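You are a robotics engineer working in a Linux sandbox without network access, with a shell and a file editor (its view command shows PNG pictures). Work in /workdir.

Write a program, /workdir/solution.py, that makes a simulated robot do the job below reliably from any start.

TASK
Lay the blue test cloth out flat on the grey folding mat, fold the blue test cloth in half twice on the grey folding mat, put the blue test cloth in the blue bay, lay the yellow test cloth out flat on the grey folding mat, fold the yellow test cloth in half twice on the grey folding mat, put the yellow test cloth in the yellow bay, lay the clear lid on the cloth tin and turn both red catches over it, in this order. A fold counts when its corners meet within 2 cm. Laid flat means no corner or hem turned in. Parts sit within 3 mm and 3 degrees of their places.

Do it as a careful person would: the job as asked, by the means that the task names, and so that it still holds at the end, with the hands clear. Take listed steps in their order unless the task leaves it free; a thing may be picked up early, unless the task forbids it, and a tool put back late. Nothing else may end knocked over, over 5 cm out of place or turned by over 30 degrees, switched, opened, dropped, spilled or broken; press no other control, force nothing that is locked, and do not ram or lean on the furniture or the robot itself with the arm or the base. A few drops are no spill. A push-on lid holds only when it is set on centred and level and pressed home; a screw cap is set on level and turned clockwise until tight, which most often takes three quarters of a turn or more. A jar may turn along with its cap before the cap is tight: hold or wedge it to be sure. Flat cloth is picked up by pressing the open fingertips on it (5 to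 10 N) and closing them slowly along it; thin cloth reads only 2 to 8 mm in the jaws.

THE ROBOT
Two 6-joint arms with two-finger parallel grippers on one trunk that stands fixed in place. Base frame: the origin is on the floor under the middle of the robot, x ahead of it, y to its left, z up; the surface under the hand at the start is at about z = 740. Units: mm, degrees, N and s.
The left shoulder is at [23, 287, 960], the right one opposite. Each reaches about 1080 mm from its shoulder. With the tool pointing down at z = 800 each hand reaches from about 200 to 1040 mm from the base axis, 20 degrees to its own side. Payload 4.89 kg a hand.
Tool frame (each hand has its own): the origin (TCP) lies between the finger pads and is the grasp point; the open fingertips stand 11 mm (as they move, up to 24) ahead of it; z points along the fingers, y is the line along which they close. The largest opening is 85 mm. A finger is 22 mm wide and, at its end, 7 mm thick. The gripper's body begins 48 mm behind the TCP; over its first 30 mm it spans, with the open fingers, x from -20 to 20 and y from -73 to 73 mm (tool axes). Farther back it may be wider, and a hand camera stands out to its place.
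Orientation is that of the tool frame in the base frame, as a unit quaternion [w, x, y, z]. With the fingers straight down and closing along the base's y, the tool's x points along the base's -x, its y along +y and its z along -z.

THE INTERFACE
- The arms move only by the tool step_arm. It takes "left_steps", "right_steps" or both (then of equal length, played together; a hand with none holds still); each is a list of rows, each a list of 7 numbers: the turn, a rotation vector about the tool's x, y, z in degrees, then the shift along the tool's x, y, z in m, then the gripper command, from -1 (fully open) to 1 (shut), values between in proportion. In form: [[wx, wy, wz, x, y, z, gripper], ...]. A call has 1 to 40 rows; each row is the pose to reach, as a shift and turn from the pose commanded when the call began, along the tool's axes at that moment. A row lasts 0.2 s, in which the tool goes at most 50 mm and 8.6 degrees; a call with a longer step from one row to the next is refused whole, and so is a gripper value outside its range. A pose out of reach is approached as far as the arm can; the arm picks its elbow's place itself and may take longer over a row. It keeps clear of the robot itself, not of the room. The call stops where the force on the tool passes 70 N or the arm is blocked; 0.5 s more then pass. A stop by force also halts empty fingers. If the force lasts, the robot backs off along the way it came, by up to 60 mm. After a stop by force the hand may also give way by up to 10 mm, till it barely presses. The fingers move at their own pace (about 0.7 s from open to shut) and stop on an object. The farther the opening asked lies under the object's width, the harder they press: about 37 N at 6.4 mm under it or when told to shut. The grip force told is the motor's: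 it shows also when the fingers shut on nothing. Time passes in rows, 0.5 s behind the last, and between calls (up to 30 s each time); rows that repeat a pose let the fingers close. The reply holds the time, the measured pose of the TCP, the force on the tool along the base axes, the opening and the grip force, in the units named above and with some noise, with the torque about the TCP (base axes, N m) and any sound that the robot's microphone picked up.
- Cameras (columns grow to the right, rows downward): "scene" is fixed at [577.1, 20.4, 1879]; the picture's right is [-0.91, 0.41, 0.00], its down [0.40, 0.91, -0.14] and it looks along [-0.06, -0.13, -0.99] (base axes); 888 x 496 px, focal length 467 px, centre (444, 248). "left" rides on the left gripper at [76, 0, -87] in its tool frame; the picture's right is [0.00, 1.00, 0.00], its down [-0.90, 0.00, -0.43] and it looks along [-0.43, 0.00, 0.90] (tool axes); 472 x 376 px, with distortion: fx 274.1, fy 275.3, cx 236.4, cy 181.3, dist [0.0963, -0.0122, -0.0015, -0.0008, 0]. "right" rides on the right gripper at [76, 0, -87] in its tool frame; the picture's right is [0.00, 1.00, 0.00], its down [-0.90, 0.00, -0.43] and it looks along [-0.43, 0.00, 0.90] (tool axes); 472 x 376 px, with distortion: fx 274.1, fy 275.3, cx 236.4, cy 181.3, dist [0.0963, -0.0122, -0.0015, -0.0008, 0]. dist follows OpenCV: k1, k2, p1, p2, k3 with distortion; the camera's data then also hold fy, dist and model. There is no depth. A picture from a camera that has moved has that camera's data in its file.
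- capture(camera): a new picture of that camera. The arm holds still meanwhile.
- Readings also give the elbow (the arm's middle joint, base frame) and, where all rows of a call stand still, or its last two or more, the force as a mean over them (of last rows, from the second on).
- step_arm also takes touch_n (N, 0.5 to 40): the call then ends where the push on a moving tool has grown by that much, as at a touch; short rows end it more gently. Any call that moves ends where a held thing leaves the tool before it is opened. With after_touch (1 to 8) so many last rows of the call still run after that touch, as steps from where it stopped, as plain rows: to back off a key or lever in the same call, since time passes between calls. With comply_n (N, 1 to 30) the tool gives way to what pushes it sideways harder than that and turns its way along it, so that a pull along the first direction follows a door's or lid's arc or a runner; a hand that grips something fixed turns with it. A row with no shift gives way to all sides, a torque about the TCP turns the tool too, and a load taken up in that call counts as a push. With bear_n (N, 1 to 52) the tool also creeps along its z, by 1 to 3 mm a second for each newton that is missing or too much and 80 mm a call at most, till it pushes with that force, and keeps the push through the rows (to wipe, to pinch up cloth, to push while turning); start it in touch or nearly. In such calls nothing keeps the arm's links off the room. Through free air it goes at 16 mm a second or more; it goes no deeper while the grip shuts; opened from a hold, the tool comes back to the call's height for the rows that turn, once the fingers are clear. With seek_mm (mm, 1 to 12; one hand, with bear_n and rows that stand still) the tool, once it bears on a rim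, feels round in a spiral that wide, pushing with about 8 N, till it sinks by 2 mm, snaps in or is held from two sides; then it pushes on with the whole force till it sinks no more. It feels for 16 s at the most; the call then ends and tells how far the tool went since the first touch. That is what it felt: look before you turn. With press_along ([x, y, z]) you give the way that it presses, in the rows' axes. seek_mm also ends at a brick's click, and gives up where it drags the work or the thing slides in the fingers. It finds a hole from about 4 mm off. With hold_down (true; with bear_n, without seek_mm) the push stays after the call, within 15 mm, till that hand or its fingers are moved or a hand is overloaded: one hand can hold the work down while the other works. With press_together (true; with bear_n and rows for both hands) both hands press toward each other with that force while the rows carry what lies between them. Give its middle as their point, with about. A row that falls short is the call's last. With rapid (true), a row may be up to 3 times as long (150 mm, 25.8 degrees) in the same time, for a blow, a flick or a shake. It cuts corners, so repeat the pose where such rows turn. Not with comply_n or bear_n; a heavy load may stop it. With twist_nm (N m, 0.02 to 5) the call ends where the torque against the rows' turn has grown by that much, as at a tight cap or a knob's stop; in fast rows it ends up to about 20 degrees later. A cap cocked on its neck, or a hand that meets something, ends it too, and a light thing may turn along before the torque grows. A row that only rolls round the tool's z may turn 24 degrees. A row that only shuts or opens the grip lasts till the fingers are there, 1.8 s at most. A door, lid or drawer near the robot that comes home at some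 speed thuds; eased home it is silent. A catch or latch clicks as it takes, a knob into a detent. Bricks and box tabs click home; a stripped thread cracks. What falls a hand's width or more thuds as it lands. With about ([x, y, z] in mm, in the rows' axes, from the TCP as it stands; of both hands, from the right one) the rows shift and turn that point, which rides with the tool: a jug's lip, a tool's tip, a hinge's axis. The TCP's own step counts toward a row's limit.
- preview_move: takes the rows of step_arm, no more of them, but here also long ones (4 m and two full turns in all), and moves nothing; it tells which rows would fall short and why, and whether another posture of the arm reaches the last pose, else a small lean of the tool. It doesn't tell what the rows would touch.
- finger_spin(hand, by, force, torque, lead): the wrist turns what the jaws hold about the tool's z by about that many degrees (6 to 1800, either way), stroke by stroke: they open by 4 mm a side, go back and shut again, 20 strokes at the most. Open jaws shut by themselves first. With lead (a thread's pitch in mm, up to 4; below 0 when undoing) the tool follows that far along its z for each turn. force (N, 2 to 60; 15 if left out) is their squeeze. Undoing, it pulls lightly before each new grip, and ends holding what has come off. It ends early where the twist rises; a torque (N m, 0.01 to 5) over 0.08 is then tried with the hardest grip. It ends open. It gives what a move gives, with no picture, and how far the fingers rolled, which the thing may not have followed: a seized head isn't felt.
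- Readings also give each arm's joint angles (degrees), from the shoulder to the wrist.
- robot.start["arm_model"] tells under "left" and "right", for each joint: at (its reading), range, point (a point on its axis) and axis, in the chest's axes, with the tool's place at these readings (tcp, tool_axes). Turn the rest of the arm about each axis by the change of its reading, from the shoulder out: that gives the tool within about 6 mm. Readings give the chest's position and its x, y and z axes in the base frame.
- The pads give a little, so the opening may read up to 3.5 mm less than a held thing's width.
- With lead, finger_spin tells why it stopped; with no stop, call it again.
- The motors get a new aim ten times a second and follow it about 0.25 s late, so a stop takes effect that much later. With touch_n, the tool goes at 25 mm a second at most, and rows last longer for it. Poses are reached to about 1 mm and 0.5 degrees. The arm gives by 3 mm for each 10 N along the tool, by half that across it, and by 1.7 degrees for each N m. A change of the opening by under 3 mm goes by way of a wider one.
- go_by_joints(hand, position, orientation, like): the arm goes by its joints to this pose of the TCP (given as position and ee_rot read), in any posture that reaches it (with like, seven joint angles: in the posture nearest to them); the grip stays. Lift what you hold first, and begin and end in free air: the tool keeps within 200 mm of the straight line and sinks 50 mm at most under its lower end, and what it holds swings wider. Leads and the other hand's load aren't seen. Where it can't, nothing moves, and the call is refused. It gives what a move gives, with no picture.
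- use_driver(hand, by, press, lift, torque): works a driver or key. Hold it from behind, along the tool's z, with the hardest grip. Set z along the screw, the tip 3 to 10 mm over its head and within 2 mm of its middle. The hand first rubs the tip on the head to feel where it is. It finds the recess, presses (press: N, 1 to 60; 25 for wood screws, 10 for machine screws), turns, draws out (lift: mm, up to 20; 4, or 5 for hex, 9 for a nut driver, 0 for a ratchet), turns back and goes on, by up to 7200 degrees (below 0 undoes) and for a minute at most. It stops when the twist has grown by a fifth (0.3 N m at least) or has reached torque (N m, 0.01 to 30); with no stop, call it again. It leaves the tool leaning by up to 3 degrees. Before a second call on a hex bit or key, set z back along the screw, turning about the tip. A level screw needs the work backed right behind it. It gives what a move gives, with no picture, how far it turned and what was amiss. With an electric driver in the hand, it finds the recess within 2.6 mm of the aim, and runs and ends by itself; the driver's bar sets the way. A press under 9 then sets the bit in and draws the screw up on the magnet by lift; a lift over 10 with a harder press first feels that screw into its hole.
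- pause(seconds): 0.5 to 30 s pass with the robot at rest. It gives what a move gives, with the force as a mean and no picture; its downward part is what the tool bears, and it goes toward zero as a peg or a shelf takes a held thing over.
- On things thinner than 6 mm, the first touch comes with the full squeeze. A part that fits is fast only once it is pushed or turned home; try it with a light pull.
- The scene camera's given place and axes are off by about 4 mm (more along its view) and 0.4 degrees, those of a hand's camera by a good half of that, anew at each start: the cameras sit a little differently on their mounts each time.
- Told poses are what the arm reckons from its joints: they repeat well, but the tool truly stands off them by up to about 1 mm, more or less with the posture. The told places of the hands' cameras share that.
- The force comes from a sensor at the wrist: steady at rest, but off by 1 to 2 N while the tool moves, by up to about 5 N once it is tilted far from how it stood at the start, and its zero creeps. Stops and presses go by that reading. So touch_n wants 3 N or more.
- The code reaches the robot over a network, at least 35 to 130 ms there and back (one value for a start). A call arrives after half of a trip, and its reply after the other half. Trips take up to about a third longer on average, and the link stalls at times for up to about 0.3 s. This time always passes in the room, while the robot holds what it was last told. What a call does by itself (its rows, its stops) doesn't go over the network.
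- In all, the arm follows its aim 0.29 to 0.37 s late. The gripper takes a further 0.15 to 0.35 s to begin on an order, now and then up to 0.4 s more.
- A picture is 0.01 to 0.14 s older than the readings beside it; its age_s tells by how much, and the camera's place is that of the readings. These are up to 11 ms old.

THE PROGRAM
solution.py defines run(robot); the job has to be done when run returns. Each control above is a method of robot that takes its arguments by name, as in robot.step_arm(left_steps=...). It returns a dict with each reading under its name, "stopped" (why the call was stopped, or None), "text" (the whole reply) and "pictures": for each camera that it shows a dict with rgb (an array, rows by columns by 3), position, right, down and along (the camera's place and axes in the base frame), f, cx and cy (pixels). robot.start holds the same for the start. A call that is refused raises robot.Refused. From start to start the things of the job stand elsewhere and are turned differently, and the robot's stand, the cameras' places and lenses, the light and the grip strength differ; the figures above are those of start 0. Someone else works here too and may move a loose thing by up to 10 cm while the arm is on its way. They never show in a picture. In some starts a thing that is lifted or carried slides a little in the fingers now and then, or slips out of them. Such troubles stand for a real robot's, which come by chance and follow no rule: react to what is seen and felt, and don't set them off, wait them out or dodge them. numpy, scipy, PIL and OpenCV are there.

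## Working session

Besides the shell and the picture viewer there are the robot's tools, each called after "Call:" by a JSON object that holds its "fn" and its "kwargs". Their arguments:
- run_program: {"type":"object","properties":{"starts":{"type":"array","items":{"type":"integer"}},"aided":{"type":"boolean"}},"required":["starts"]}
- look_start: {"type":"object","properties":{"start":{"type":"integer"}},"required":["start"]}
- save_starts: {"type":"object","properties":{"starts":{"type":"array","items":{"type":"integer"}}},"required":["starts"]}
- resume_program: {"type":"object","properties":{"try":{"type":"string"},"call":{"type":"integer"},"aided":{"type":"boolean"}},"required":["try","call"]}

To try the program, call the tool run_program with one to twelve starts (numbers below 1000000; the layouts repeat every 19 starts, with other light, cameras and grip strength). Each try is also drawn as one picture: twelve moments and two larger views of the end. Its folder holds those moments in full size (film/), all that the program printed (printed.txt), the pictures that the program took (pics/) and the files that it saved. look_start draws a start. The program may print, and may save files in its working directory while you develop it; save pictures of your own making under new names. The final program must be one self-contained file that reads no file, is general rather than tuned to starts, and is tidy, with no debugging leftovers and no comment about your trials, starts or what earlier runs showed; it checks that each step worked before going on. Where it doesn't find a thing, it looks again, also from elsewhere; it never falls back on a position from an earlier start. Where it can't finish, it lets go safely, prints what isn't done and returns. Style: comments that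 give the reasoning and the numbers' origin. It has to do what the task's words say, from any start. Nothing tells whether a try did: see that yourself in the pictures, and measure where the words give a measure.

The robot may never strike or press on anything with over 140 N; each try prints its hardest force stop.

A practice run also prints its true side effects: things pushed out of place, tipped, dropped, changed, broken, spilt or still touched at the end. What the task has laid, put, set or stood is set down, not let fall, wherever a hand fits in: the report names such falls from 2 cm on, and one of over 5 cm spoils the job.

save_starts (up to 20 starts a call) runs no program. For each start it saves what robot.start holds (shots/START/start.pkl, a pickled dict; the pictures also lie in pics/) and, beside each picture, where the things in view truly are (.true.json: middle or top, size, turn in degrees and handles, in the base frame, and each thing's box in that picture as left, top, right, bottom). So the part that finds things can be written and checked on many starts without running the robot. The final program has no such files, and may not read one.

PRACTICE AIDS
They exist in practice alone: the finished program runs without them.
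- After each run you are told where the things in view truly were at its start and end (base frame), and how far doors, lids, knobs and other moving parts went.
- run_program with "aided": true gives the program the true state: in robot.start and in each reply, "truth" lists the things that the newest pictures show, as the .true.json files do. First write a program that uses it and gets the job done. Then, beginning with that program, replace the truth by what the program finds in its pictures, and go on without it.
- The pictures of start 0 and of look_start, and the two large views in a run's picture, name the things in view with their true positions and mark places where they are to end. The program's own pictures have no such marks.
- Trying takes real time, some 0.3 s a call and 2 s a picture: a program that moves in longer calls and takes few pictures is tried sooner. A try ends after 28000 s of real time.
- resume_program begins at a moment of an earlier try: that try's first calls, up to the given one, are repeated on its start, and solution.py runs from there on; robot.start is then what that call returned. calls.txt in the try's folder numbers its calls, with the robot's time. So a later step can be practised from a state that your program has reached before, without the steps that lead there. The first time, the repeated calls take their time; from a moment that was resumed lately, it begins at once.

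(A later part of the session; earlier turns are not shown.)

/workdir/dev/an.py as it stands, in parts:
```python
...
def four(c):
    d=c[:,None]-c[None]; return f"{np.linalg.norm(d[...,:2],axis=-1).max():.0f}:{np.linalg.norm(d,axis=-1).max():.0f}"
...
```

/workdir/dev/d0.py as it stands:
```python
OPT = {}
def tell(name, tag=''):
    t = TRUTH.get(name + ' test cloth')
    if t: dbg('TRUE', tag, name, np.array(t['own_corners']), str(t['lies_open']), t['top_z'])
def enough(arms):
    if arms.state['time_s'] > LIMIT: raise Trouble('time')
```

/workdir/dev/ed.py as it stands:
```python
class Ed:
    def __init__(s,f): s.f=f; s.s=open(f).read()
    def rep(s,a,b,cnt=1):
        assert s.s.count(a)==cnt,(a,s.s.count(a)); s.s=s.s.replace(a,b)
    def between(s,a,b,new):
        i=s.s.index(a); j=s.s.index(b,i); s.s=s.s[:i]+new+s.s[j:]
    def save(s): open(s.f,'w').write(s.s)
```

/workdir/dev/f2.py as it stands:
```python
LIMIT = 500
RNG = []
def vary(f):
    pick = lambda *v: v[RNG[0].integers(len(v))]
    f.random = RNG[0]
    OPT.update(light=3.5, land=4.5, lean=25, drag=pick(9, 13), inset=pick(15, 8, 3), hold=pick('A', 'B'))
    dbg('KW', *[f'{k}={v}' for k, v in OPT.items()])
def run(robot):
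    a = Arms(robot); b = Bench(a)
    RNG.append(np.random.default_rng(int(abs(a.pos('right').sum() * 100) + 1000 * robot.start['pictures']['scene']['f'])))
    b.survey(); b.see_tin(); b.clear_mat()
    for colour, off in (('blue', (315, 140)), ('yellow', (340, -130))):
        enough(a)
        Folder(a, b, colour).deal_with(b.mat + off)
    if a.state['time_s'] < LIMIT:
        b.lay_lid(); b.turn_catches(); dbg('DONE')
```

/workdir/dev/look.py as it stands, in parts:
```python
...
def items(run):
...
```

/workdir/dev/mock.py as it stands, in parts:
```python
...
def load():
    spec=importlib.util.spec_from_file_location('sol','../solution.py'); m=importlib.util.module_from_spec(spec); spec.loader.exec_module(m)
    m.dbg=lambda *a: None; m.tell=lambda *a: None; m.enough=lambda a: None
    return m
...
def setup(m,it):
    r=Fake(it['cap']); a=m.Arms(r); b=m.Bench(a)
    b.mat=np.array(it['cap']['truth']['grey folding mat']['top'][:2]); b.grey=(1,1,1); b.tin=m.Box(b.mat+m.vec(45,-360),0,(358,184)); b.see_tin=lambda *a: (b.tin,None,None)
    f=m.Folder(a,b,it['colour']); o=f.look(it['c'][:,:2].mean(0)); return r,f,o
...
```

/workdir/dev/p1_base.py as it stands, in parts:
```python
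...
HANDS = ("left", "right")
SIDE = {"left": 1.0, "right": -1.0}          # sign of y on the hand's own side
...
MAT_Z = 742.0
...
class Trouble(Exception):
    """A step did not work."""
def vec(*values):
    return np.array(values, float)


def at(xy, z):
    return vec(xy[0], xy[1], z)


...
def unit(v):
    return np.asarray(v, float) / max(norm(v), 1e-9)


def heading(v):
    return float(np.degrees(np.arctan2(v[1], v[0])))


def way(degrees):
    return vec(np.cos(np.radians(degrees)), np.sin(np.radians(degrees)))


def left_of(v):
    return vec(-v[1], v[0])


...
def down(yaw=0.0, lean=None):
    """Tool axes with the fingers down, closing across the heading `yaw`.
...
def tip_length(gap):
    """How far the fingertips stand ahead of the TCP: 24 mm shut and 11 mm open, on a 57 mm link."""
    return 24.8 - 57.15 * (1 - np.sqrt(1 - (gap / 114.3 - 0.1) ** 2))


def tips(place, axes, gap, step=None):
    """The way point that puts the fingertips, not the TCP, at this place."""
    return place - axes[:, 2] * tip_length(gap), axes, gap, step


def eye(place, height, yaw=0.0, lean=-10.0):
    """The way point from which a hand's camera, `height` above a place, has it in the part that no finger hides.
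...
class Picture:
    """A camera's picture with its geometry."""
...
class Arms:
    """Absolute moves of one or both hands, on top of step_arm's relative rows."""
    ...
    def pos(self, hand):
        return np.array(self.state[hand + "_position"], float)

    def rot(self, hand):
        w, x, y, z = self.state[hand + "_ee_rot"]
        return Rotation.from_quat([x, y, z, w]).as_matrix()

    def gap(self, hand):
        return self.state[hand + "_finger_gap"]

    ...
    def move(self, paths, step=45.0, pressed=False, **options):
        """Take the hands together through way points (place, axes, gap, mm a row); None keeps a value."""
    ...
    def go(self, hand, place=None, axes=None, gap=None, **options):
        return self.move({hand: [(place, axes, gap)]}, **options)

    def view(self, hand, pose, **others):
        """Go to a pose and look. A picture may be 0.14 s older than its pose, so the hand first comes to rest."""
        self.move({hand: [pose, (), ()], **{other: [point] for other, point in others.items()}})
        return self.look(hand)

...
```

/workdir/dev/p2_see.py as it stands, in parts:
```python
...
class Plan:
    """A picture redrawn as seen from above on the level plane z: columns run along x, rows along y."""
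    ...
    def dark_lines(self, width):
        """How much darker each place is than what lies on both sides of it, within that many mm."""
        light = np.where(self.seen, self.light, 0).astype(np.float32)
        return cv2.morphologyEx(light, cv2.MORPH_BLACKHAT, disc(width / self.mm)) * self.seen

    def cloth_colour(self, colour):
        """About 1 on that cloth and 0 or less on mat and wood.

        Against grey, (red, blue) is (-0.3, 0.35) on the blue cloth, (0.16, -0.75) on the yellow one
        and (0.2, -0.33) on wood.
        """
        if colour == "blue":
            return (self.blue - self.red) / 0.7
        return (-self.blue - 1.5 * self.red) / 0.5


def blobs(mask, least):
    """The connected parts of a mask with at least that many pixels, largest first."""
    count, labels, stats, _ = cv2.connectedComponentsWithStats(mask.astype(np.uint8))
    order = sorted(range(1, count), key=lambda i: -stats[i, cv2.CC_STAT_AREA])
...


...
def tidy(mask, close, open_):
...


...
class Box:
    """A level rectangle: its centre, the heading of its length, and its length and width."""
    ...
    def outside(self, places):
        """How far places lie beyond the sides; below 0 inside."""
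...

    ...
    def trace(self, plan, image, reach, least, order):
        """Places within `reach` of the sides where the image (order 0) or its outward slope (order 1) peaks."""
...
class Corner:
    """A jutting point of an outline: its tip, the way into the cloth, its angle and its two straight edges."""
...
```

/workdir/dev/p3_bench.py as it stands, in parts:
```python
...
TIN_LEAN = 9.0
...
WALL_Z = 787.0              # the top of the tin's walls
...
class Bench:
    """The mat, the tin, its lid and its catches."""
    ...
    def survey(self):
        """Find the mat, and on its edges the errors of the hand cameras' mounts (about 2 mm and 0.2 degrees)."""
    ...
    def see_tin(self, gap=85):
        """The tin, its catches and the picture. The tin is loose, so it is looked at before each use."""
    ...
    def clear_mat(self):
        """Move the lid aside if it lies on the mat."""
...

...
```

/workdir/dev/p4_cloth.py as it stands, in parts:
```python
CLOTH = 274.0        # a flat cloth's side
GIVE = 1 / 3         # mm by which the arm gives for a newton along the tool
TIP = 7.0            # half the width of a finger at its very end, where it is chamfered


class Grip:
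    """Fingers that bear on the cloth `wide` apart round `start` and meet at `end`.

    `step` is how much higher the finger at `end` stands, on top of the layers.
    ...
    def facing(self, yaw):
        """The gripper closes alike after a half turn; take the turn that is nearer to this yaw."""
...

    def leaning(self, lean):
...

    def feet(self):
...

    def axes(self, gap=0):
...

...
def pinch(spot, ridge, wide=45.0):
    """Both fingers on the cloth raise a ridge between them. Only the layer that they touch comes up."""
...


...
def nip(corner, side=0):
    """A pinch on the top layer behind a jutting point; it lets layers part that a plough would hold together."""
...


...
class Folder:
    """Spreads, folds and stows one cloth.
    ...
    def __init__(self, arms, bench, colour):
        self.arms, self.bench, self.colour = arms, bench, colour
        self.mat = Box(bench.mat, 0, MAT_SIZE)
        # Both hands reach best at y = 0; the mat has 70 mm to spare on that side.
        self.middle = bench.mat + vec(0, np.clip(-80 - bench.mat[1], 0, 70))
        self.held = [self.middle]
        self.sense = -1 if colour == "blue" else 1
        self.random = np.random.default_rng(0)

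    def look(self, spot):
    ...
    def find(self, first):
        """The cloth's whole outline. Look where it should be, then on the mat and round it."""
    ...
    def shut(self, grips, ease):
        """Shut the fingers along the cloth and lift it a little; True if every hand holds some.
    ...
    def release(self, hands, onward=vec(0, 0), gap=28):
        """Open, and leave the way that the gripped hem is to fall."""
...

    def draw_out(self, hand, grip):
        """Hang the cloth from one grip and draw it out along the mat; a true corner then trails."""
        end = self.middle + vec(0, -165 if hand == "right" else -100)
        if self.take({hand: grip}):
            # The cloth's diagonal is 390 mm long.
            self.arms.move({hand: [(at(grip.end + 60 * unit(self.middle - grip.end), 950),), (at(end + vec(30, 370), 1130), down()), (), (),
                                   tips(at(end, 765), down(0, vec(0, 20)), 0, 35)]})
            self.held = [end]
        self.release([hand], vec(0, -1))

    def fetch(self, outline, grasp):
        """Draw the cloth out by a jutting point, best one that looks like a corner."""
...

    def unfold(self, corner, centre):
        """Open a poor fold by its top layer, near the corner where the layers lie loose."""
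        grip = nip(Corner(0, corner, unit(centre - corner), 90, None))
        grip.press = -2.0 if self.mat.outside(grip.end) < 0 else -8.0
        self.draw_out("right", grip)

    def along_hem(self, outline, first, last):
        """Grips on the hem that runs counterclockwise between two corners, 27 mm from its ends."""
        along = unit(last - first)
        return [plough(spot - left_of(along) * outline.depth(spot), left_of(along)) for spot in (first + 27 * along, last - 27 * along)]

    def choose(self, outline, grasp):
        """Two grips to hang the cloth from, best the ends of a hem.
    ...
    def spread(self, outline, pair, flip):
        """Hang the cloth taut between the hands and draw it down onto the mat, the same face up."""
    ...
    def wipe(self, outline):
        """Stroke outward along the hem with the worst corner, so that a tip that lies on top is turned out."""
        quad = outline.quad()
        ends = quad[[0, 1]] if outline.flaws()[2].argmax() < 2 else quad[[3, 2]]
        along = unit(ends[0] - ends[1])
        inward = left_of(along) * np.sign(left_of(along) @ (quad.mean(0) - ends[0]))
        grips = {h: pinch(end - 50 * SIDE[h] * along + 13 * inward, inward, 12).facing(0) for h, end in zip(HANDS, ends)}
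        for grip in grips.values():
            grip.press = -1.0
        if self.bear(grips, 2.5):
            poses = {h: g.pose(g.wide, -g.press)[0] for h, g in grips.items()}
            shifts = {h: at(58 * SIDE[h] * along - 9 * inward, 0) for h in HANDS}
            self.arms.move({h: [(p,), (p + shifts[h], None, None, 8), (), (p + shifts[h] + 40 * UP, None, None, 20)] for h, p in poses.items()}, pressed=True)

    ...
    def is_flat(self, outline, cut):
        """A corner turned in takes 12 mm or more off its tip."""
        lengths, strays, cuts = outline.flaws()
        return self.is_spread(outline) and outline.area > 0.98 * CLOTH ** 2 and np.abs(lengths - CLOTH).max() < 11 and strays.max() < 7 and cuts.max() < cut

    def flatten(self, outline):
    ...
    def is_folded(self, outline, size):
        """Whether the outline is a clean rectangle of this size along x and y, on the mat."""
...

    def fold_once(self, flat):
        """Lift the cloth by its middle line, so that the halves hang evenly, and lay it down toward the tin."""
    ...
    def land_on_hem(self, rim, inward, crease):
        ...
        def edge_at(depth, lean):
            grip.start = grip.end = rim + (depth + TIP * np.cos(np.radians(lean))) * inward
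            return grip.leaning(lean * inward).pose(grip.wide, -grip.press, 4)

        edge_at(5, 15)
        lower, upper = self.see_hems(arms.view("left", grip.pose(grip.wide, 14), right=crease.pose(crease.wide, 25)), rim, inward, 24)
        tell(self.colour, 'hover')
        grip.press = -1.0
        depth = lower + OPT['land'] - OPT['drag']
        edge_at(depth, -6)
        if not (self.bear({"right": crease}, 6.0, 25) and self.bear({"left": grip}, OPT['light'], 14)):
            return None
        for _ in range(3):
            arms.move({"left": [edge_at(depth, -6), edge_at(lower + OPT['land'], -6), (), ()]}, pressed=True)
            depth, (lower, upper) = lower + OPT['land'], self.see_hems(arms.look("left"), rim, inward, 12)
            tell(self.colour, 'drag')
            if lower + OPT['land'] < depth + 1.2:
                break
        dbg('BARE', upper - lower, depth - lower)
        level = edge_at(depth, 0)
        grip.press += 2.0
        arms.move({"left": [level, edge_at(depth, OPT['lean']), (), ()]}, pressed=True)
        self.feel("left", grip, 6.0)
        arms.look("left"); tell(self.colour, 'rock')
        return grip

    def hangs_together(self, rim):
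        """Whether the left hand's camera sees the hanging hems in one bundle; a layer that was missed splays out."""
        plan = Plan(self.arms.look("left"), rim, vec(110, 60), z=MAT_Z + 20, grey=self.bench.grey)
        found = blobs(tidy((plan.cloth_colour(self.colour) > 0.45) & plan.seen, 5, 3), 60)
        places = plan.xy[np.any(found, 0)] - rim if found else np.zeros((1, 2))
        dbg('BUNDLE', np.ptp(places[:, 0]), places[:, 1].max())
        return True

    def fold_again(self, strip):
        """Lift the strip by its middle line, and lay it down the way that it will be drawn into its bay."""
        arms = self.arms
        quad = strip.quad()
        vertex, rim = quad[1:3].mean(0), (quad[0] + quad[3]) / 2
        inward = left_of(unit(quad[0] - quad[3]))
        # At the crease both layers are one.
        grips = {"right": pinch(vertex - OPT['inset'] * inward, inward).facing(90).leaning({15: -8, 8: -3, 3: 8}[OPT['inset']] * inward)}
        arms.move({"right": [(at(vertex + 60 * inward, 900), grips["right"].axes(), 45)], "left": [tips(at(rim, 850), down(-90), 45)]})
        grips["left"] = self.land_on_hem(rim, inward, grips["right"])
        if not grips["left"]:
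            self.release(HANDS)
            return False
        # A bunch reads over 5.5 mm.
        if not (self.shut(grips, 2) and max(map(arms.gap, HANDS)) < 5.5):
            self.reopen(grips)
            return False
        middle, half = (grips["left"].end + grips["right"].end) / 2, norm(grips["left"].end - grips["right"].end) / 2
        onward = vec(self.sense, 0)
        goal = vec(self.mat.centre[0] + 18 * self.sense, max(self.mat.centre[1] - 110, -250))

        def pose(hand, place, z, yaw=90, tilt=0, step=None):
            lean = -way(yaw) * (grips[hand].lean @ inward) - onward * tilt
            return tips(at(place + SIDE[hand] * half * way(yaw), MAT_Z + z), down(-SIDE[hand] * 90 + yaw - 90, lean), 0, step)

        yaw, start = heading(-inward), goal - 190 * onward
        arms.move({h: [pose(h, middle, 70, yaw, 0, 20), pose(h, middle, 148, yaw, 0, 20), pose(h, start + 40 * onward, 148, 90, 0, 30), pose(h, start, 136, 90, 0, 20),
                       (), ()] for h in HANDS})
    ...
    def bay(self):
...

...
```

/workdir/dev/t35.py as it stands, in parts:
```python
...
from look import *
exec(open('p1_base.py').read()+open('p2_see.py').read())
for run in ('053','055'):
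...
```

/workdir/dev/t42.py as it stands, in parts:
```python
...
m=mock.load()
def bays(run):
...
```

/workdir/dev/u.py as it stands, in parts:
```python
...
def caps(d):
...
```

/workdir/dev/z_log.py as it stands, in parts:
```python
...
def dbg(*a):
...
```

View /workdir/dev/v/s.jpg

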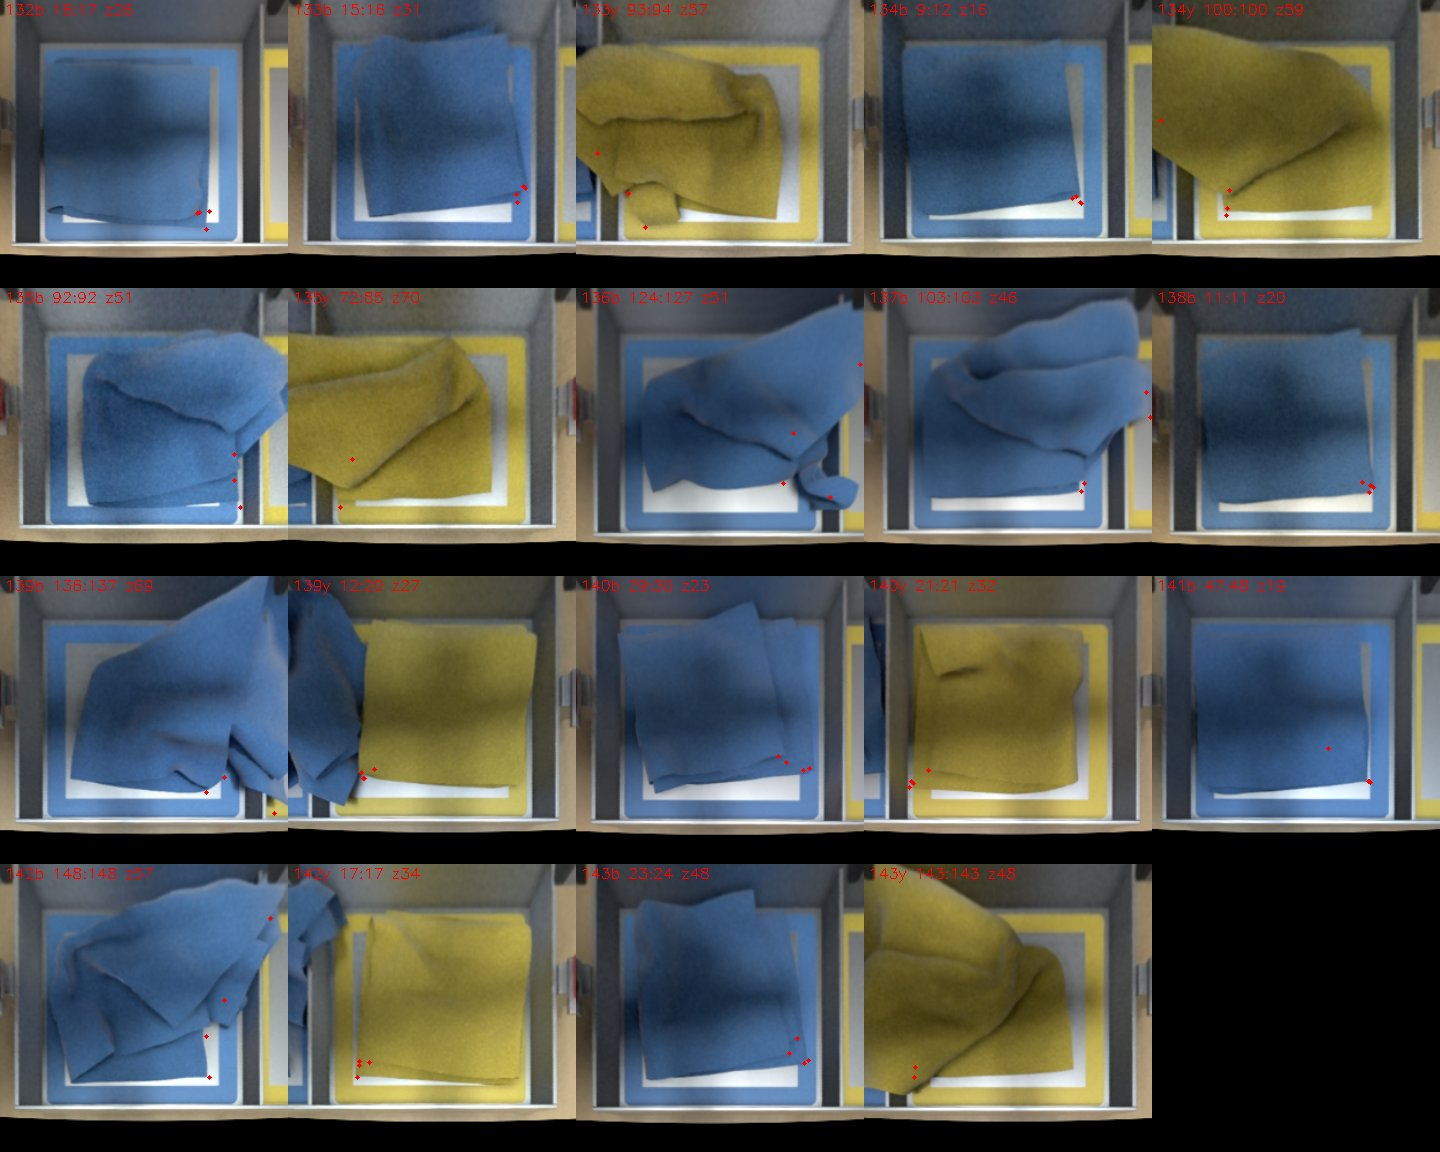

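```bash
cd /workdir/dev; cat > t43.py <<'E'
from t42 import *
from scipy import ndimage
def grey_of(d):
    for c in caps(d)[1:2]:
        t=c['truth']['grey folding mat']['top']; plan=m.Plan(m.Picture(c['pic']),m.vec(t[0],t[1]-80),m.vec(160,140),mm=4); return np.median(plan.rgb[plan.seen],0)
if __name__=='__main__':
 for it in bays(sys.argv[1]):
    g=grey_of(it['dir']); p=m.Picture(it['cap']['pic']); bay=it['bay']
    top=m.Plan(p,bay.centre,m.vec(130,130),z=787,grey=g)
    own=m.tidy((top.cloth_colour(it['colour'])>0.45)&top.seen,3,5)
    out=bay.outside(top.xy[own]).max()
    fl=m.Plan(p,bay.centre,m.vec(130,130),z=747,grey=g)
    own=(fl.cloth_colour(it['colour'])>0.45)
    inner=bay.outside(fl.xy)<-40
    e=ndimage.gaussian_gradient_magnitude(fl.light,1.5)
    d=fl.dark_lines(9)
    print(it['start'],it['colour'][0],four(it['c']).rjust(8),'out %.0f'%out,'cover %.3f %.3f'%(own[inner].mean(),own[bay.outside(fl.xy)<-20].mean()),'edge %.3f %d'%(e[inner].max(),(e[inner]>0.03).sum()), 'dark %.2f'%d[inner].max())
    
 for it in items(sys.argv[1]):
    if it['tag']=='carry':
        g=grey_of(it['dir']); rgb=cv2.GaussianBlur(it['cap']['pic']['rgb'].astype(np.float32),(0,0),1)*np.mean(g)/g
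        print(it['start'],it['colour'][0],four(it['c']),it['cap']['state']['right_finger_gap'], 'lowest',np.round(it['c'][:,2].min()-it['cap']['state']['right_position'][2]),{k:v for k,v in it['cap']['truth'][it['colour']+' test cloth'].items() if k in('size',)})
E
python3 t43.py 064
```

```text
132 b    16:17 out 1 cover 1.000 0.935 edge 0.047 676 dark 0.12
133 b    15:16 out 5 cover 1.000 0.896 edge 0.042 187 dark 0.20
133 y    93:94 out 43 cover 1.000 0.835 edge 0.180 1808 dark 0.89
134 b     9:12 out 4 cover 1.000 0.861 edge 0.063 1128 dark 0.26
134 y  100:100 out 43 cover 1.000 0.915 edge 0.171 1513 dark 0.80
135 b    92:92 out 24 cover 1.000 0.889 edge 0.142 1273 dark 0.49
135 y    72:85 out 43 cover 0.999 0.832 edge 0.162 1445 dark 0.66
136 b  124:127 out 30 cover 0.984 0.805 edge 0.206 1441 dark 0.76
137 b  103:103 out 21 cover 1.000 0.909 edge 0.190 1058 dark 0.45
138 b    11:11 out 1 cover 1.000 0.902 edge 0.053 887 dark 0.22
139 b  136:137 out 40 cover 0.997 0.821 edge 0.261 847 dark 1.28
139 y    12:20 out 43 cover 1.000 0.893 edge 0.036 139 dark 0.17
140 b    29:30 out 3 cover 1.000 0.897 edge 0.098 280 dark 0.31
140 y    21:21 out 43 cover 1.000 0.907 edge 0.186 321 dark 0.62
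141 b    47:48 out 4 cover 1.000 0.916 edge 0.034 61 dark 0.11
142 b  148:148 out 10 cover 1.000 0.937 edge 0.168 1805 dark 0.71
142 y    17:17 out 43 cover 1.000 0.945 edge 0.030 0 dark 0.13
143 b    23:24 out 2 cover 1.000 0.911 edge 0.060 977 dark 0.20
143 y  143:143 out 43 cover 0.997 0.795 edge 0.176 2254 dark 0.63Traceback (most recent call last):
  File "/workdir/dev/t43.py", line 22, in <module>
    print(it['start'],it['colour'][0],four(it['c']),it['cap']['state']['right_finger_gap'], 'lowest',np.round(it['c'][:,2].min()-it['cap']['state']['right_position'][2]),{k:v for k,v in it['cap']['truth'][it['colour']+' test cloth'].items() if k in('size',)})
                                                    ~~~~~~~~~~~~~~~~~~^^^^^^^^^^^^^^^^^^^^
KeyError: 'right_finger_gap'
```

```bash
cd /workdir/dev; cp p4_cloth.py p4_064.py; python3 - <<'E'
from ed import Ed
e=Ed('p2_see.py')
e.rep("return (-self.blue - 1.5 * self.red) / 0.5","return (-self.blue - 1.5 * np.maximum(self.red, 0)) / 0.5")
e.save()
E
./mk.sh p1_base.py p2_see.py p3_bench.py p4_cloth.py d0.py f2.py
cat > t43.py <<'E'
from t42 import *
from scipy import ndimage
def grey_of(d):
    for c in caps(d)[1:2]:
        t=c['truth']['grey folding mat']['top']; plan=m.Plan(m.Picture(c['pic']),m.vec(t[0],t[1]-80),m.vec(160,140),mm=4); return np.median(plan.rgb[plan.seen],0)
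if __name__=='__main__':
 for it in bays(sys.argv[1]):
    g=grey_of(it['dir']); p=m.Picture(it['cap']['pic']); bay=it['bay']
    top=m.Plan(p,bay.centre,m.vec(130,130),z=787,grey=g)
    own=m.tidy((top.cloth_colour(it['colour'])>0.45)&top.seen,3,5)
    out=bay.outside(top.xy[own]).max()
    fl=m.Plan(p,bay.centre,m.vec(130,130),z=747,grey=g)
    own=(fl.cloth_colour(it['colour'])>0.45)
    inner=bay.outside(fl.xy)<-40
    print(it['start'],it['colour'][0],four(it['c']).rjust(8),'out %.0f'%out,'cover %.3f %.3f'%(own[inner].mean(),own[bay.outside(fl.xy)<-20].mean()),'edge',*['%.3f'%ndimage.gaussian_gradient_magnitude(fl.light,s)[inner].max() for s in (1.5,2,3)])
E
python3 t43.py 064
cat > t44.py <<'E'
from t43 import *
for it in items(sys.argv[1]):
    if it['tag']=='carry':
        g=grey_of(it['dir']); p=m.Picture(it['cap']['pic'])
        # plane through the fingertips
        tcp=p.position+p.axes.T@np.array([0,-0.9*-76-0.43*87,0.43*76+0.9*87]); 
        pl=m.Plan(p,tcp,m.vec(130,130),z=tcp[2]-24,grey=g)
        own=m.tidy((pl.cloth_colour(it['colour'])>0.45)&pl.seen,5,3); b=m.blobs(own,100)[0]; xy=pl.xy[b]-tcp[:2]
        print(it['start'],it['colour'][0],four(it['c']).rjust(8),np.round(xy.min(0)),np.round(xy.max(0)),b.sum())
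E
python3 t44.py 064
```

```text
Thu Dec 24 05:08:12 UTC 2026
132 b    16:17 out 1 cover 1.000 0.935 edge 0.047 0.041 0.034
133 b    15:16 out 5 cover 1.000 0.896 edge 0.042 0.032 0.024
133 y    93:94 out 43 cover 1.000 0.835 edge 0.180 0.129 0.077
134 b     9:12 out 4 cover 1.000 0.861 edge 0.063 0.076 0.076
134 y  100:100 out 37 cover 1.000 0.915 edge 0.171 0.120 0.069
135 b    92:92 out 24 cover 1.000 0.889 edge 0.142 0.106 0.065
135 y    72:85 out 43 cover 0.999 0.832 edge 0.162 0.117 0.066
136 b  124:127 out 30 cover 0.984 0.805 edge 0.206 0.166 0.120
137 b  103:103 out 21 cover 1.000 0.909 edge 0.190 0.149 0.095
138 b    11:11 out 1 cover 1.000 0.902 edge 0.053 0.046 0.037
139 b  136:137 out 40 cover 0.997 0.821 edge 0.261 0.167 0.080
139 y    12:20 out 3 cover 1.000 0.870 edge 0.036 0.031 0.026
140 b    29:30 out 3 cover 1.000 0.897 edge 0.098 0.101 0.088
140 y    21:21 out 3 cover 1.000 0.907 edge 0.186 0.140 0.090
141 b    47:48 out 4 cover 1.000 0.916 edge 0.034 0.030 0.026
142 b  148:148 out 10 cover 1.000 0.937 edge 0.168 0.119 0.068
142 y    17:17 out 0 cover 1.000 0.945 edge 0.030 0.025 0.019
143 b    23:24 out 2 cover 1.000 0.911 edge 0.060 0.051 0.040
143 y  143:143 out 43 cover 0.997 0.795 edge 0.176 0.129 0.081
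132 b    34:34 [-76. -71.] [14. -6.] 2035
133 b    25:27 [-84. -78.] [21. 71.] 4684
133 y    35:49 [-24. -71.] [83. 62.] 3662
134 b    14:15 [-76. -69.] [ 9. -5.] 1881
134 y    87:87 [-46. -70.] [78. -5.] 3066
135 b    55:68 [-25. -52.] [18. 28.] 1662
135 y  105:117 [-25. -56.] [42.  2.] 1418
136 b    75:83 [-83. -72.] [23. -2.] 2662
137 b    55:79 [-41. -58.] [20. -7.] 1604
138 b    17:17 [-77. -73.] [13. -7.] 2123
139 b  118:118 [-82. -72.] [28. 49.] 3270
139 y    22:22 [ 15. -71.] [78. -5.] 822
140 b    29:43 [-86. -73.] [21.  0.] 3036
140 y    18:32 [-27. -72.] [83. -2.] 3573
141 b    18:31 [-77. -71.] [11. -6.] 1983
142 b  101:106 [-76. -71.] [52.  8.] 3398
142 y    21:23 [-23. -73.] [41. -5.] 1597
143 b    42:45 [-42. -67.] [41. 14.] 2376
143 y    79:89 [-27. -72.] [83. -2.] 2970
```

```bash
cd /workdir/dev; python3 - <<'E'
from ed import Ed
e=Ed('p4_cloth.py')
e.rep('''TIP = 7.0            # half the width of a finger at its very end, where it is chamfered
''','''TIP = 7.0            # half the width of a finger at its very end, where it is chamfered

# The way down for a cloth that hangs 128 mm: distance to go, height, lean and mm a row. It touches down
# at a shallow angle, so that the layer in front is drawn under and taut instead of sliding ahead.
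GLIDE = ((250, 140, 0, 20), (225, 124, 2, 20), (165, 108, 6, 25), (110, 82, 12, 25), (38, 32, 22, 25), (0, 15, 25, 18))
''')
e.rep('''        self.sense = -1 if colour == "blue" else 1
''','''        self.sense = -1 if colour == "blue" else 1      # along x, from the tin's middle to the cloth's bay
        self.onward = self.sense                        # along x, from the packet's middle to its last fold
''')
e.rep("(at(grip.end + 60 * unit(self.middle - grip.end), 950),), (at(end + vec(30, 370), 1130), down()), (), (),","(at(grip.end + 60 * unit(self.middle - grip.end), 1000),), (at(end + vec(30, 370), 1130), down()), (), (),")
e.between('    def unfold(self','    def along_hem','''    def unfold(self, outline):
        """Open a poor fold by its top layer, near the corner where the layers lie loose."""
        loose = outline.points[np.argmax(outline.points @ vec(-self.onward, 1))]
        grip = nip(Corner(0, loose, unit(outline.centre - loose), 90, None))
        grip.press = -2.0 if self.mat.outside(grip.end) < 0 else -8.0
        self.draw_out("right", grip)

''')
e.rep("pinch(end - 50 * SIDE[h] * along + 13 * inward, inward, 12)","pinch(end - 64 * SIDE[h] * along + 13 * inward, inward, 40)")
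e.rep("outline.area > 0.98 * CLOTH ** 2 and np.abs(lengths - CLOTH).max() < 11 and strays.max() < 7 and","outline.area > 0.975 * CLOTH ** 2 and np.abs(lengths - CLOTH).max() < 11 and strays.max() < 7.5 and")
e.rep("depth = lower + OPT['land'] - OPT['drag']","depth = lower - 4.5")
e.rep("OPT['light']","3.5")
e.rep("lower + OPT['land']","lower + 4.5",3)
e.rep("OPT['lean']","25")
e.rep('''        arms.look("left"); tell(self.colour, 'rock')
''','')
e.between('    def hangs_together','    def fold_again','')
e.rep("pinch(vertex - OPT['inset'] * inward, inward).facing(90).leaning({15: -8, 8: -3, 3: 8}[OPT['inset']] * inward)","pinch(vertex - 8 * inward, inward).facing(90).leaning(-3 * inward)")
e.rep('''"""Lift the strip by its middle line, and lay it down the way that it will be drawn into its bay."""''','''"""Lift the strip by its middle line and lay it down along x; False if it was left lying."""''')
i=e.s.index('        onward = vec(self.sense, 0)\n        goal = vec(self.mat.centre[0] + 18')
e.s=e.s[:i]+'''        self.onward = OPT['first'] * self.sense
        onward = vec(self.onward, 0)
        goal = self.middle + vec(75 * self.onward, -20)

        def pose(hand, place, z, yaw=90, tilt=0, step=None):
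            lean = -way(yaw) * (grips[hand].lean @ inward) - onward * tilt
            return tips(at(place + SIDE[hand] * half * way(yaw), MAT_Z + z), down(-SIDE[hand] * 90 + yaw - 90, lean), 0, step)

        yaw = heading(-inward)
        arms.move({h: [pose(h, middle, 70, yaw, 0, 20), pose(h, middle, 148, yaw, 0, 20), pose(h, goal - 235 * onward, 148, 90, 0, 30), (), ()]
                   + [pose(h, goal - to_go * onward, z, 90, tilt, step) for to_go, z, tilt, step in GLIDE] for h in HANDS})
        self.release(HANDS, 0.5 * onward, 24)
        return True

    def fold_twice(self, flat):
        """False if the strip after the first fold is not true, or the second one could not be begun."""
        if self.fold_once(flat):
            for _ in range(3):
                strip = self.find(self.middle)
                tell(self.colour, 'fold1')
                if not self.is_folded(strip, vec(CLOTH + 2, CLOTH / 2)):
                    break
                if self.fold_again(strip):
                    return True
        return False

    def scoop(self, packet):
        """Hang the packet from the middle of its last fold; how far it hangs, or None.

        Only one leaning finger touches the mat. It turns the fold up against the other, with the inner layers.
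        """
        arms = self.arms
        quad = packet.quad()
        first, last = quad[2:] if self.onward > 0 else quad[:2]
        inward = left_of(unit(last - first))
        rim = (first + last) / 2
        rim = rim - packet.depth(rim) * inward
        bite, lean, wide = {'A': (17, 18, 50), 'D': (24, 25, 60)}[OPT['hold']]
        grip = Grip(rim + (bite - 12) * inward, rim + bite * inward, wide, heading(inward) + 90).facing(90).leaning(lean * inward)
        grip.press = -2.0
        arms.move({"right": [grip.pose(wide, 100), grip.pose(wide, 20), grip.pose(wide, 2, 9), ()]})
        hang = 140 - bite
        if self.shut({"right": grip}, 2) and arms.move({"right": [
                tips(at(grip.end + 0.4 * hang * inward, MAT_Z + 0.8 * hang), down(grip.yaw), 0, 20),
                tips(at(grip.end + 0.8 * hang * inward, MAT_Z + hang + 35), down(grip.yaw), 0, 25), (), ()]}):
            return hang
        self.release(["right"])
        return None

    def hangs_well(self):
        """With all its layers held, the packet is a stiff, slim blade; without the inner ones, a limp bag."""
        arms = self.arms
        picture, place = arms.look("right"), arms.pos("right")
        tell(self.colour, 'carry')
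        plan = Plan(picture, place, vec(110, 110), z=place[2] - tip_length(0), grey=self.bench.grey)
        found = blobs(tidy((plan.cloth_colour(self.colour) > 0.45) & plan.seen, 5, 3), 200)
        if not found:
            return False
        along, across = ((plan.xy[found[0]] - place[:2]) @ arms.rot("right")[:2, :2]).T
        dbg('HANG', along.max(), np.ptp(across), found[0].sum(), arms.gap("right"))
        return along.max() > 62 and np.ptp(across) < 70

    def lay_again(self, hang):
        self.onward *= OPT['flip']
        onward = vec(self.onward, 0)
        goal = self.middle + vec(70 * self.onward, -20)

        def pose(to_go, z, tilt, step):
            return tips(at(goal - to_go * onward, MAT_Z + z), down(90, -onward * tilt), 0, step)

        self.arms.move({"right": [pose(235, hang + 25, 0, 30), (), ()] + [pose(to_go, z + (hang - 128) * (z - 15) / 115, tilt, step) for to_go, z, tilt, step in GLIDE]})
        self.release(["right"], 0.5 * onward, 24)

    def bay(self, sense):
        tin = self.bench.tin
        return Box(tin.centre + 90 * sense * way(tin.yaw), tin.yaw, (174, 174))

    def lay_in_bay(self, hang):
        """Draw the hanging packet into its bay over the wall between the bays, which makes it trail."""
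        arms = self.arms
        if not arms.go("right", at(arms.pos("right"), 960), down(90, vec(0, -TIN_LEAN))):
            return
        self.see_tin_holding()
        bay = self.bay(self.sense)

        def pose(ahead, z, lean=0, step=25):
            # The lean shifts the packet's middle toward the wall.
            place = bay.centre + ahead * self.sense * way(bay.yaw) + vec(0, 8)
            return tips(at(place, z), down(90 + bay.yaw, vec(self.sense * lean, -TIN_LEAN)), 0, step)

        end = hang - 69
        arms.move({"right": [pose(-115, WALL_Z + hang + 25, 0, 30), (), (), pose(-105, WALL_Z + hang - 8, 0, 20), pose(-40, WALL_Z + 0.55 * hang),
                             pose(end - 22, 785, 4, 18), pose(end, 764, 6, 12), ()]})
        place = arms.pos("right")
        arms.move({"right": [(None, None, 24), (), (place + vec(4 * self.sense, 0, 35), None, None, 12), (place + vec(0, 30, 130),)]})

    def see_tin_holding(self):
        pass

    def is_stowed(self):
        """The cloth covers the bay's middle, shows no edge there and hangs over no wall."""
        bay = self.bay(self.sense)
        picture = self.arms.view("right", eye(at(bay.centre, 744), 230, -90, TIN_LEAN))
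        tell(self.colour, 'bay')
        dbg('BAY', bay.centre, bay.yaw)
        floor, top = (Plan(picture, bay.centre, vec(130, 130), z=z, grey=self.bench.grey) for z in (747, WALL_Z))
        middle = bay.outside(floor.xy) < -40
        cover = (floor.cloth_colour(self.colour)[middle] > 0.45).mean()
        edge = ndimage.gaussian_gradient_magnitude(floor.light, 1.5)[middle].max()
        spill = bay.outside(top.xy[tidy((top.cloth_colour(self.colour) > 0.45) & top.seen, 3, 5)]).max(initial=0)
        dbg('STOWED', cover * 100, edge * 100, spill)
        return cover > 0.97 and edge < 0.1 and spill < 12

    def fish(self):
        """Draw the cloth out onto the mat if it lies in the tin."""
        for _ in range(3):
            picture = self.bench.see_tin()[2]
            plan = Plan(picture, self.bench.tin.centre, vec(200, 120), z=750, grey=self.bench.grey)
            depth = ndimage.distance_transform_edt(tidy((plan.cloth_colour(self.colour) > 0.45) & plan.seen, 5, 3))
            # The open fingers need 50 mm to each wall. A bay's frame is only 14 mm wide.
            depth *= (self.bay(self.sense).outside(plan.xy) < -50) + 0.7 * (self.bay(-self.sense).outside(plan.xy) < -50)
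            if depth.max() < 14:
                return
            grip = pinch(plan.xy.reshape(-1, 2)[depth.argmax()], vec(0, 1)).facing(-90).leaning(vec(0, -TIN_LEAN))
            grip.press = -11.0
            self.draw_out("right", grip)

    def stow(self):
        """Put the packet in its bay; False if it has to be folded anew.

        The second fold leaves slack in the outer layers. It falls out while the packet hangs from the middle
        of that fold, so the packet is first laid on the mat once more, and is judged then.
        """
        for lay in range(6):
            packet = self.find(self.middle)
            tell(self.colour, 'relay' if lay else 'fold2')
            vary(self)
            good = self.is_folded(packet, vec(140, 140))
            if not 0.2 < packet.area / CLOTH ** 2 < 0.29:
                break
            hang = self.scoop(packet)
            if not hang:
                continue
            if self.hangs_well() and good and lay >= 3:
                self.lay_in_bay(hang)
                if self.is_stowed():
                    return True
                self.fish()
                break
            self.lay_again(hang)
        return False

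    def deal_with(self, heap):
        outline = self.find(heap)
        for _ in range(6):
            vary(self)
            if self.fold_twice(self.flatten(outline)) and self.stow():
                return
            dbg('REDO')
            enough(self.arms)
            outline = self.find(self.middle)
            if outline.area < 0.6 * CLOTH ** 2 and len(self.held) == 2:
                self.unfold(outline)
                outline = self.find(self.middle)
        raise Trouble(f"the {self.colour} cloth does not fold well")
'''
e.save()
E
grep -n "def see_tin" -A14 p3_bench.py | head -20
```

```text
63:    def see_tin(self, gap=85):
64-        """The tin, its catches and the picture. The tin is loose, so it is looked at before each use."""
65-        for offset in ((45, -360), (130, -360), (-40, -360), (45, -260)):
66-            picture = self.arms.view("right", (*eye(at(self.mat + offset, 790), 300, -90, TIN_LEAN)[:2], gap))
67-            catches = find_catches(picture, self.grey)
68-            if catches:
69-                front, back = (catch.pivot for catch in catches)
70-                self.tin = Box((front + back) / 2, heading(back - front), (358, 184))
71-                return self.tin, catches, picture
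72-        raise Trouble("the tin is not in sight")
73-
74-    def see_lid(self, hand, first=None):
75-        """Look for the lid where it was, then beside the mat and on it."""
76-        spots = [self.mat + offset for offset in ((60, 320), (200, 330), (-40, 280), (0, 100), (0, -80))]
77-        for spot in ([] if first is None else [first]) + spots[0 if hand == "left" else 3:]:
```

```bash
cd /workdir/dev; python3 - <<'E'
from ed import Ed
e=Ed('p3_bench.py')
e.rep('''    def see_tin(self, gap=85):
        """The tin, its catches and the picture. The tin is loose, so it is looked at before each use."""
''','''    def see_tin(self, yaw=-90, gap=85):
        """The tin, its catches and the picture. The tin is loose, so it is looked at before each use."""
''')
e.rep("300, -90, TIN_LEAN)[:2], gap))","300, yaw, -np.sign(yaw) * TIN_LEAN)[:2], gap))")
e.save()
e=Ed('p4_cloth.py')
e.rep("        self.see_tin_holding()\n","        self.bench.see_tin(90, 0)\n        dbg('TIN', self.bench.tin.centre, self.bench.tin.yaw)\n")
e.between("    def see_tin_holding","    def is_stowed","")
e.rep('''        grip.press = -2.0 if self.mat.outside(grip.end) < 0 else -8.0
        self.draw_out("right", grip)
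''','''        if self.mat.outside(grip.feet()).max() < -8:
            self.draw_out("right", grip)
''')
e.rep("if self.hangs_well() and good and lay >= 3:","if (self.hangs_well() or True) and lay >= 3:")
e.save()
E
cat > f2.py <<'E'
LIMIT = 520
RNG = []
def vary(f):
    pick = lambda *v: v[RNG[0].integers(len(v))]
    f.random = RNG[0]
    OPT.update(first=pick(1, -1), flip=pick(1, -1), hold=pick('A', 'D'))
    dbg('KW', *[f'{k}={v}' for k, v in OPT.items()])
def run(robot):
    a = Arms(robot); b = Bench(a)
    RNG.append(np.random.default_rng(int(abs(a.pos('right').sum() * 100) + 1000 * robot.start['pictures']['scene']['f'])))
    b.survey(); b.see_tin(); b.clear_mat()
    for colour, off in (('blue', (315, 140)), ('yellow', (340, -130))):
        enough(a)
        f = Folder(a, b, colour); f.deal_with(b.mat + off)
    if a.state['time_s'] < 600:
        dbg('FISH'); f.fish(); f.find(f.middle); tell('yellow', 'fished'); Folder(a, b, 'blue').is_stowed()
E
./mk.sh p1_base.py p2_see.py p3_bench.py p4_cloth.py d0.py f2.py
python3 - <<'E'
s=open('mock.py').read()
i=s.index("if __name__")
s=s[:i]+'''if __name__=='__main__':
    m=load(); m.OPT.update(first=1,flip=-1,hold='D')
    for it in items('064_start134'):
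        if 'grey folding mat' not in it['cap']['truth']: continue
        t=it['tag']
        if t in('bay','near','carry','packet','hang','rock','drag','hover'): continue
        r,f,o=setup(m,it)
        if t=='it0': f.fetch(o,m.flank); f.fetch(o,m.nip)
        elif t[:2]=='it':
            for g in (m.flank,m.nip):
                p=f.choose(o,g)
                if p: f.spread(o,p,False)
        elif t=='smooth': f.wipe(o); f.fold_once(o)
        elif t=='fold1': f.fold_again(o); print(r.trace[-6:]); f.unfold(o)
        elif t=='fold2':
            h=f.scoop(o); f.hangs_well(); f.lay_again(h); print(r.trace[-3:])
            f.bench.see_tin=lambda *a: (f.bench.tin,None,m.Picture(it['cap']['pic']))
            h=f.scoop(o); f.lay_in_bay(h); print(r.trace[-3:], f.bay(f.sense).centre, f.is_stowed()); f.fish()
        print(t,round(r.t),end='; ')
'''
open('mock.py','w').write(s)
E
python3 mock.py
```

```text
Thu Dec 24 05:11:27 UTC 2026
it0 37; it1 45; it2 50; it3 47; it4 49; smooth 25; iron 2; it5 46; smooth 25; [('left', [585.0, -33.0, 787.0]), ('right', [584.0, -164.0, 787.0]), ('left', [510.0, -31.0, 777.0]), ('right', [510.0, -161.0, 779.0]), ('left', [495.0, -31.0, 847.0]), ('right', [495.0, -161.0, 849.0])]
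fold1 48; [('right', [676.0, -197.0, 918.0]), ('right', [675.0, -100.0, 779.0]), ('right', [690.0, -100.0, 849.0])]
[('right', [583.0, -200.0, 960.0]), ('right', [506.0, -430.0, 788.0]), ('right', [506.0, -400.0, 918.0])] [ 550. -442.] False
fold2 44; it0 37; it1 52; it2 45; it3 46; smooth 25; [('left', [584.0, -33.0, 787.0]), ('right', [584.0, -164.0, 787.0]), ('left', [680.0, -30.0, 777.0]), ('right', [680.0, -161.0, 779.0]), ('left', [695.0, -30.0, 847.0]), ('right', [695.0, -161.0, 849.0])]
fold1 45; [('right', [514.0, -195.0, 918.0]), ('right', [515.0, -100.0, 779.0]), ('right', [500.0, -100.0, 849.0])]
[('right', [603.0, -195.0, 960.0]), ('right', [774.0, -430.0, 788.0]), ('right', [774.0, -400.0, 918.0])] [ 730. -442.] False
fold2 43; 
```

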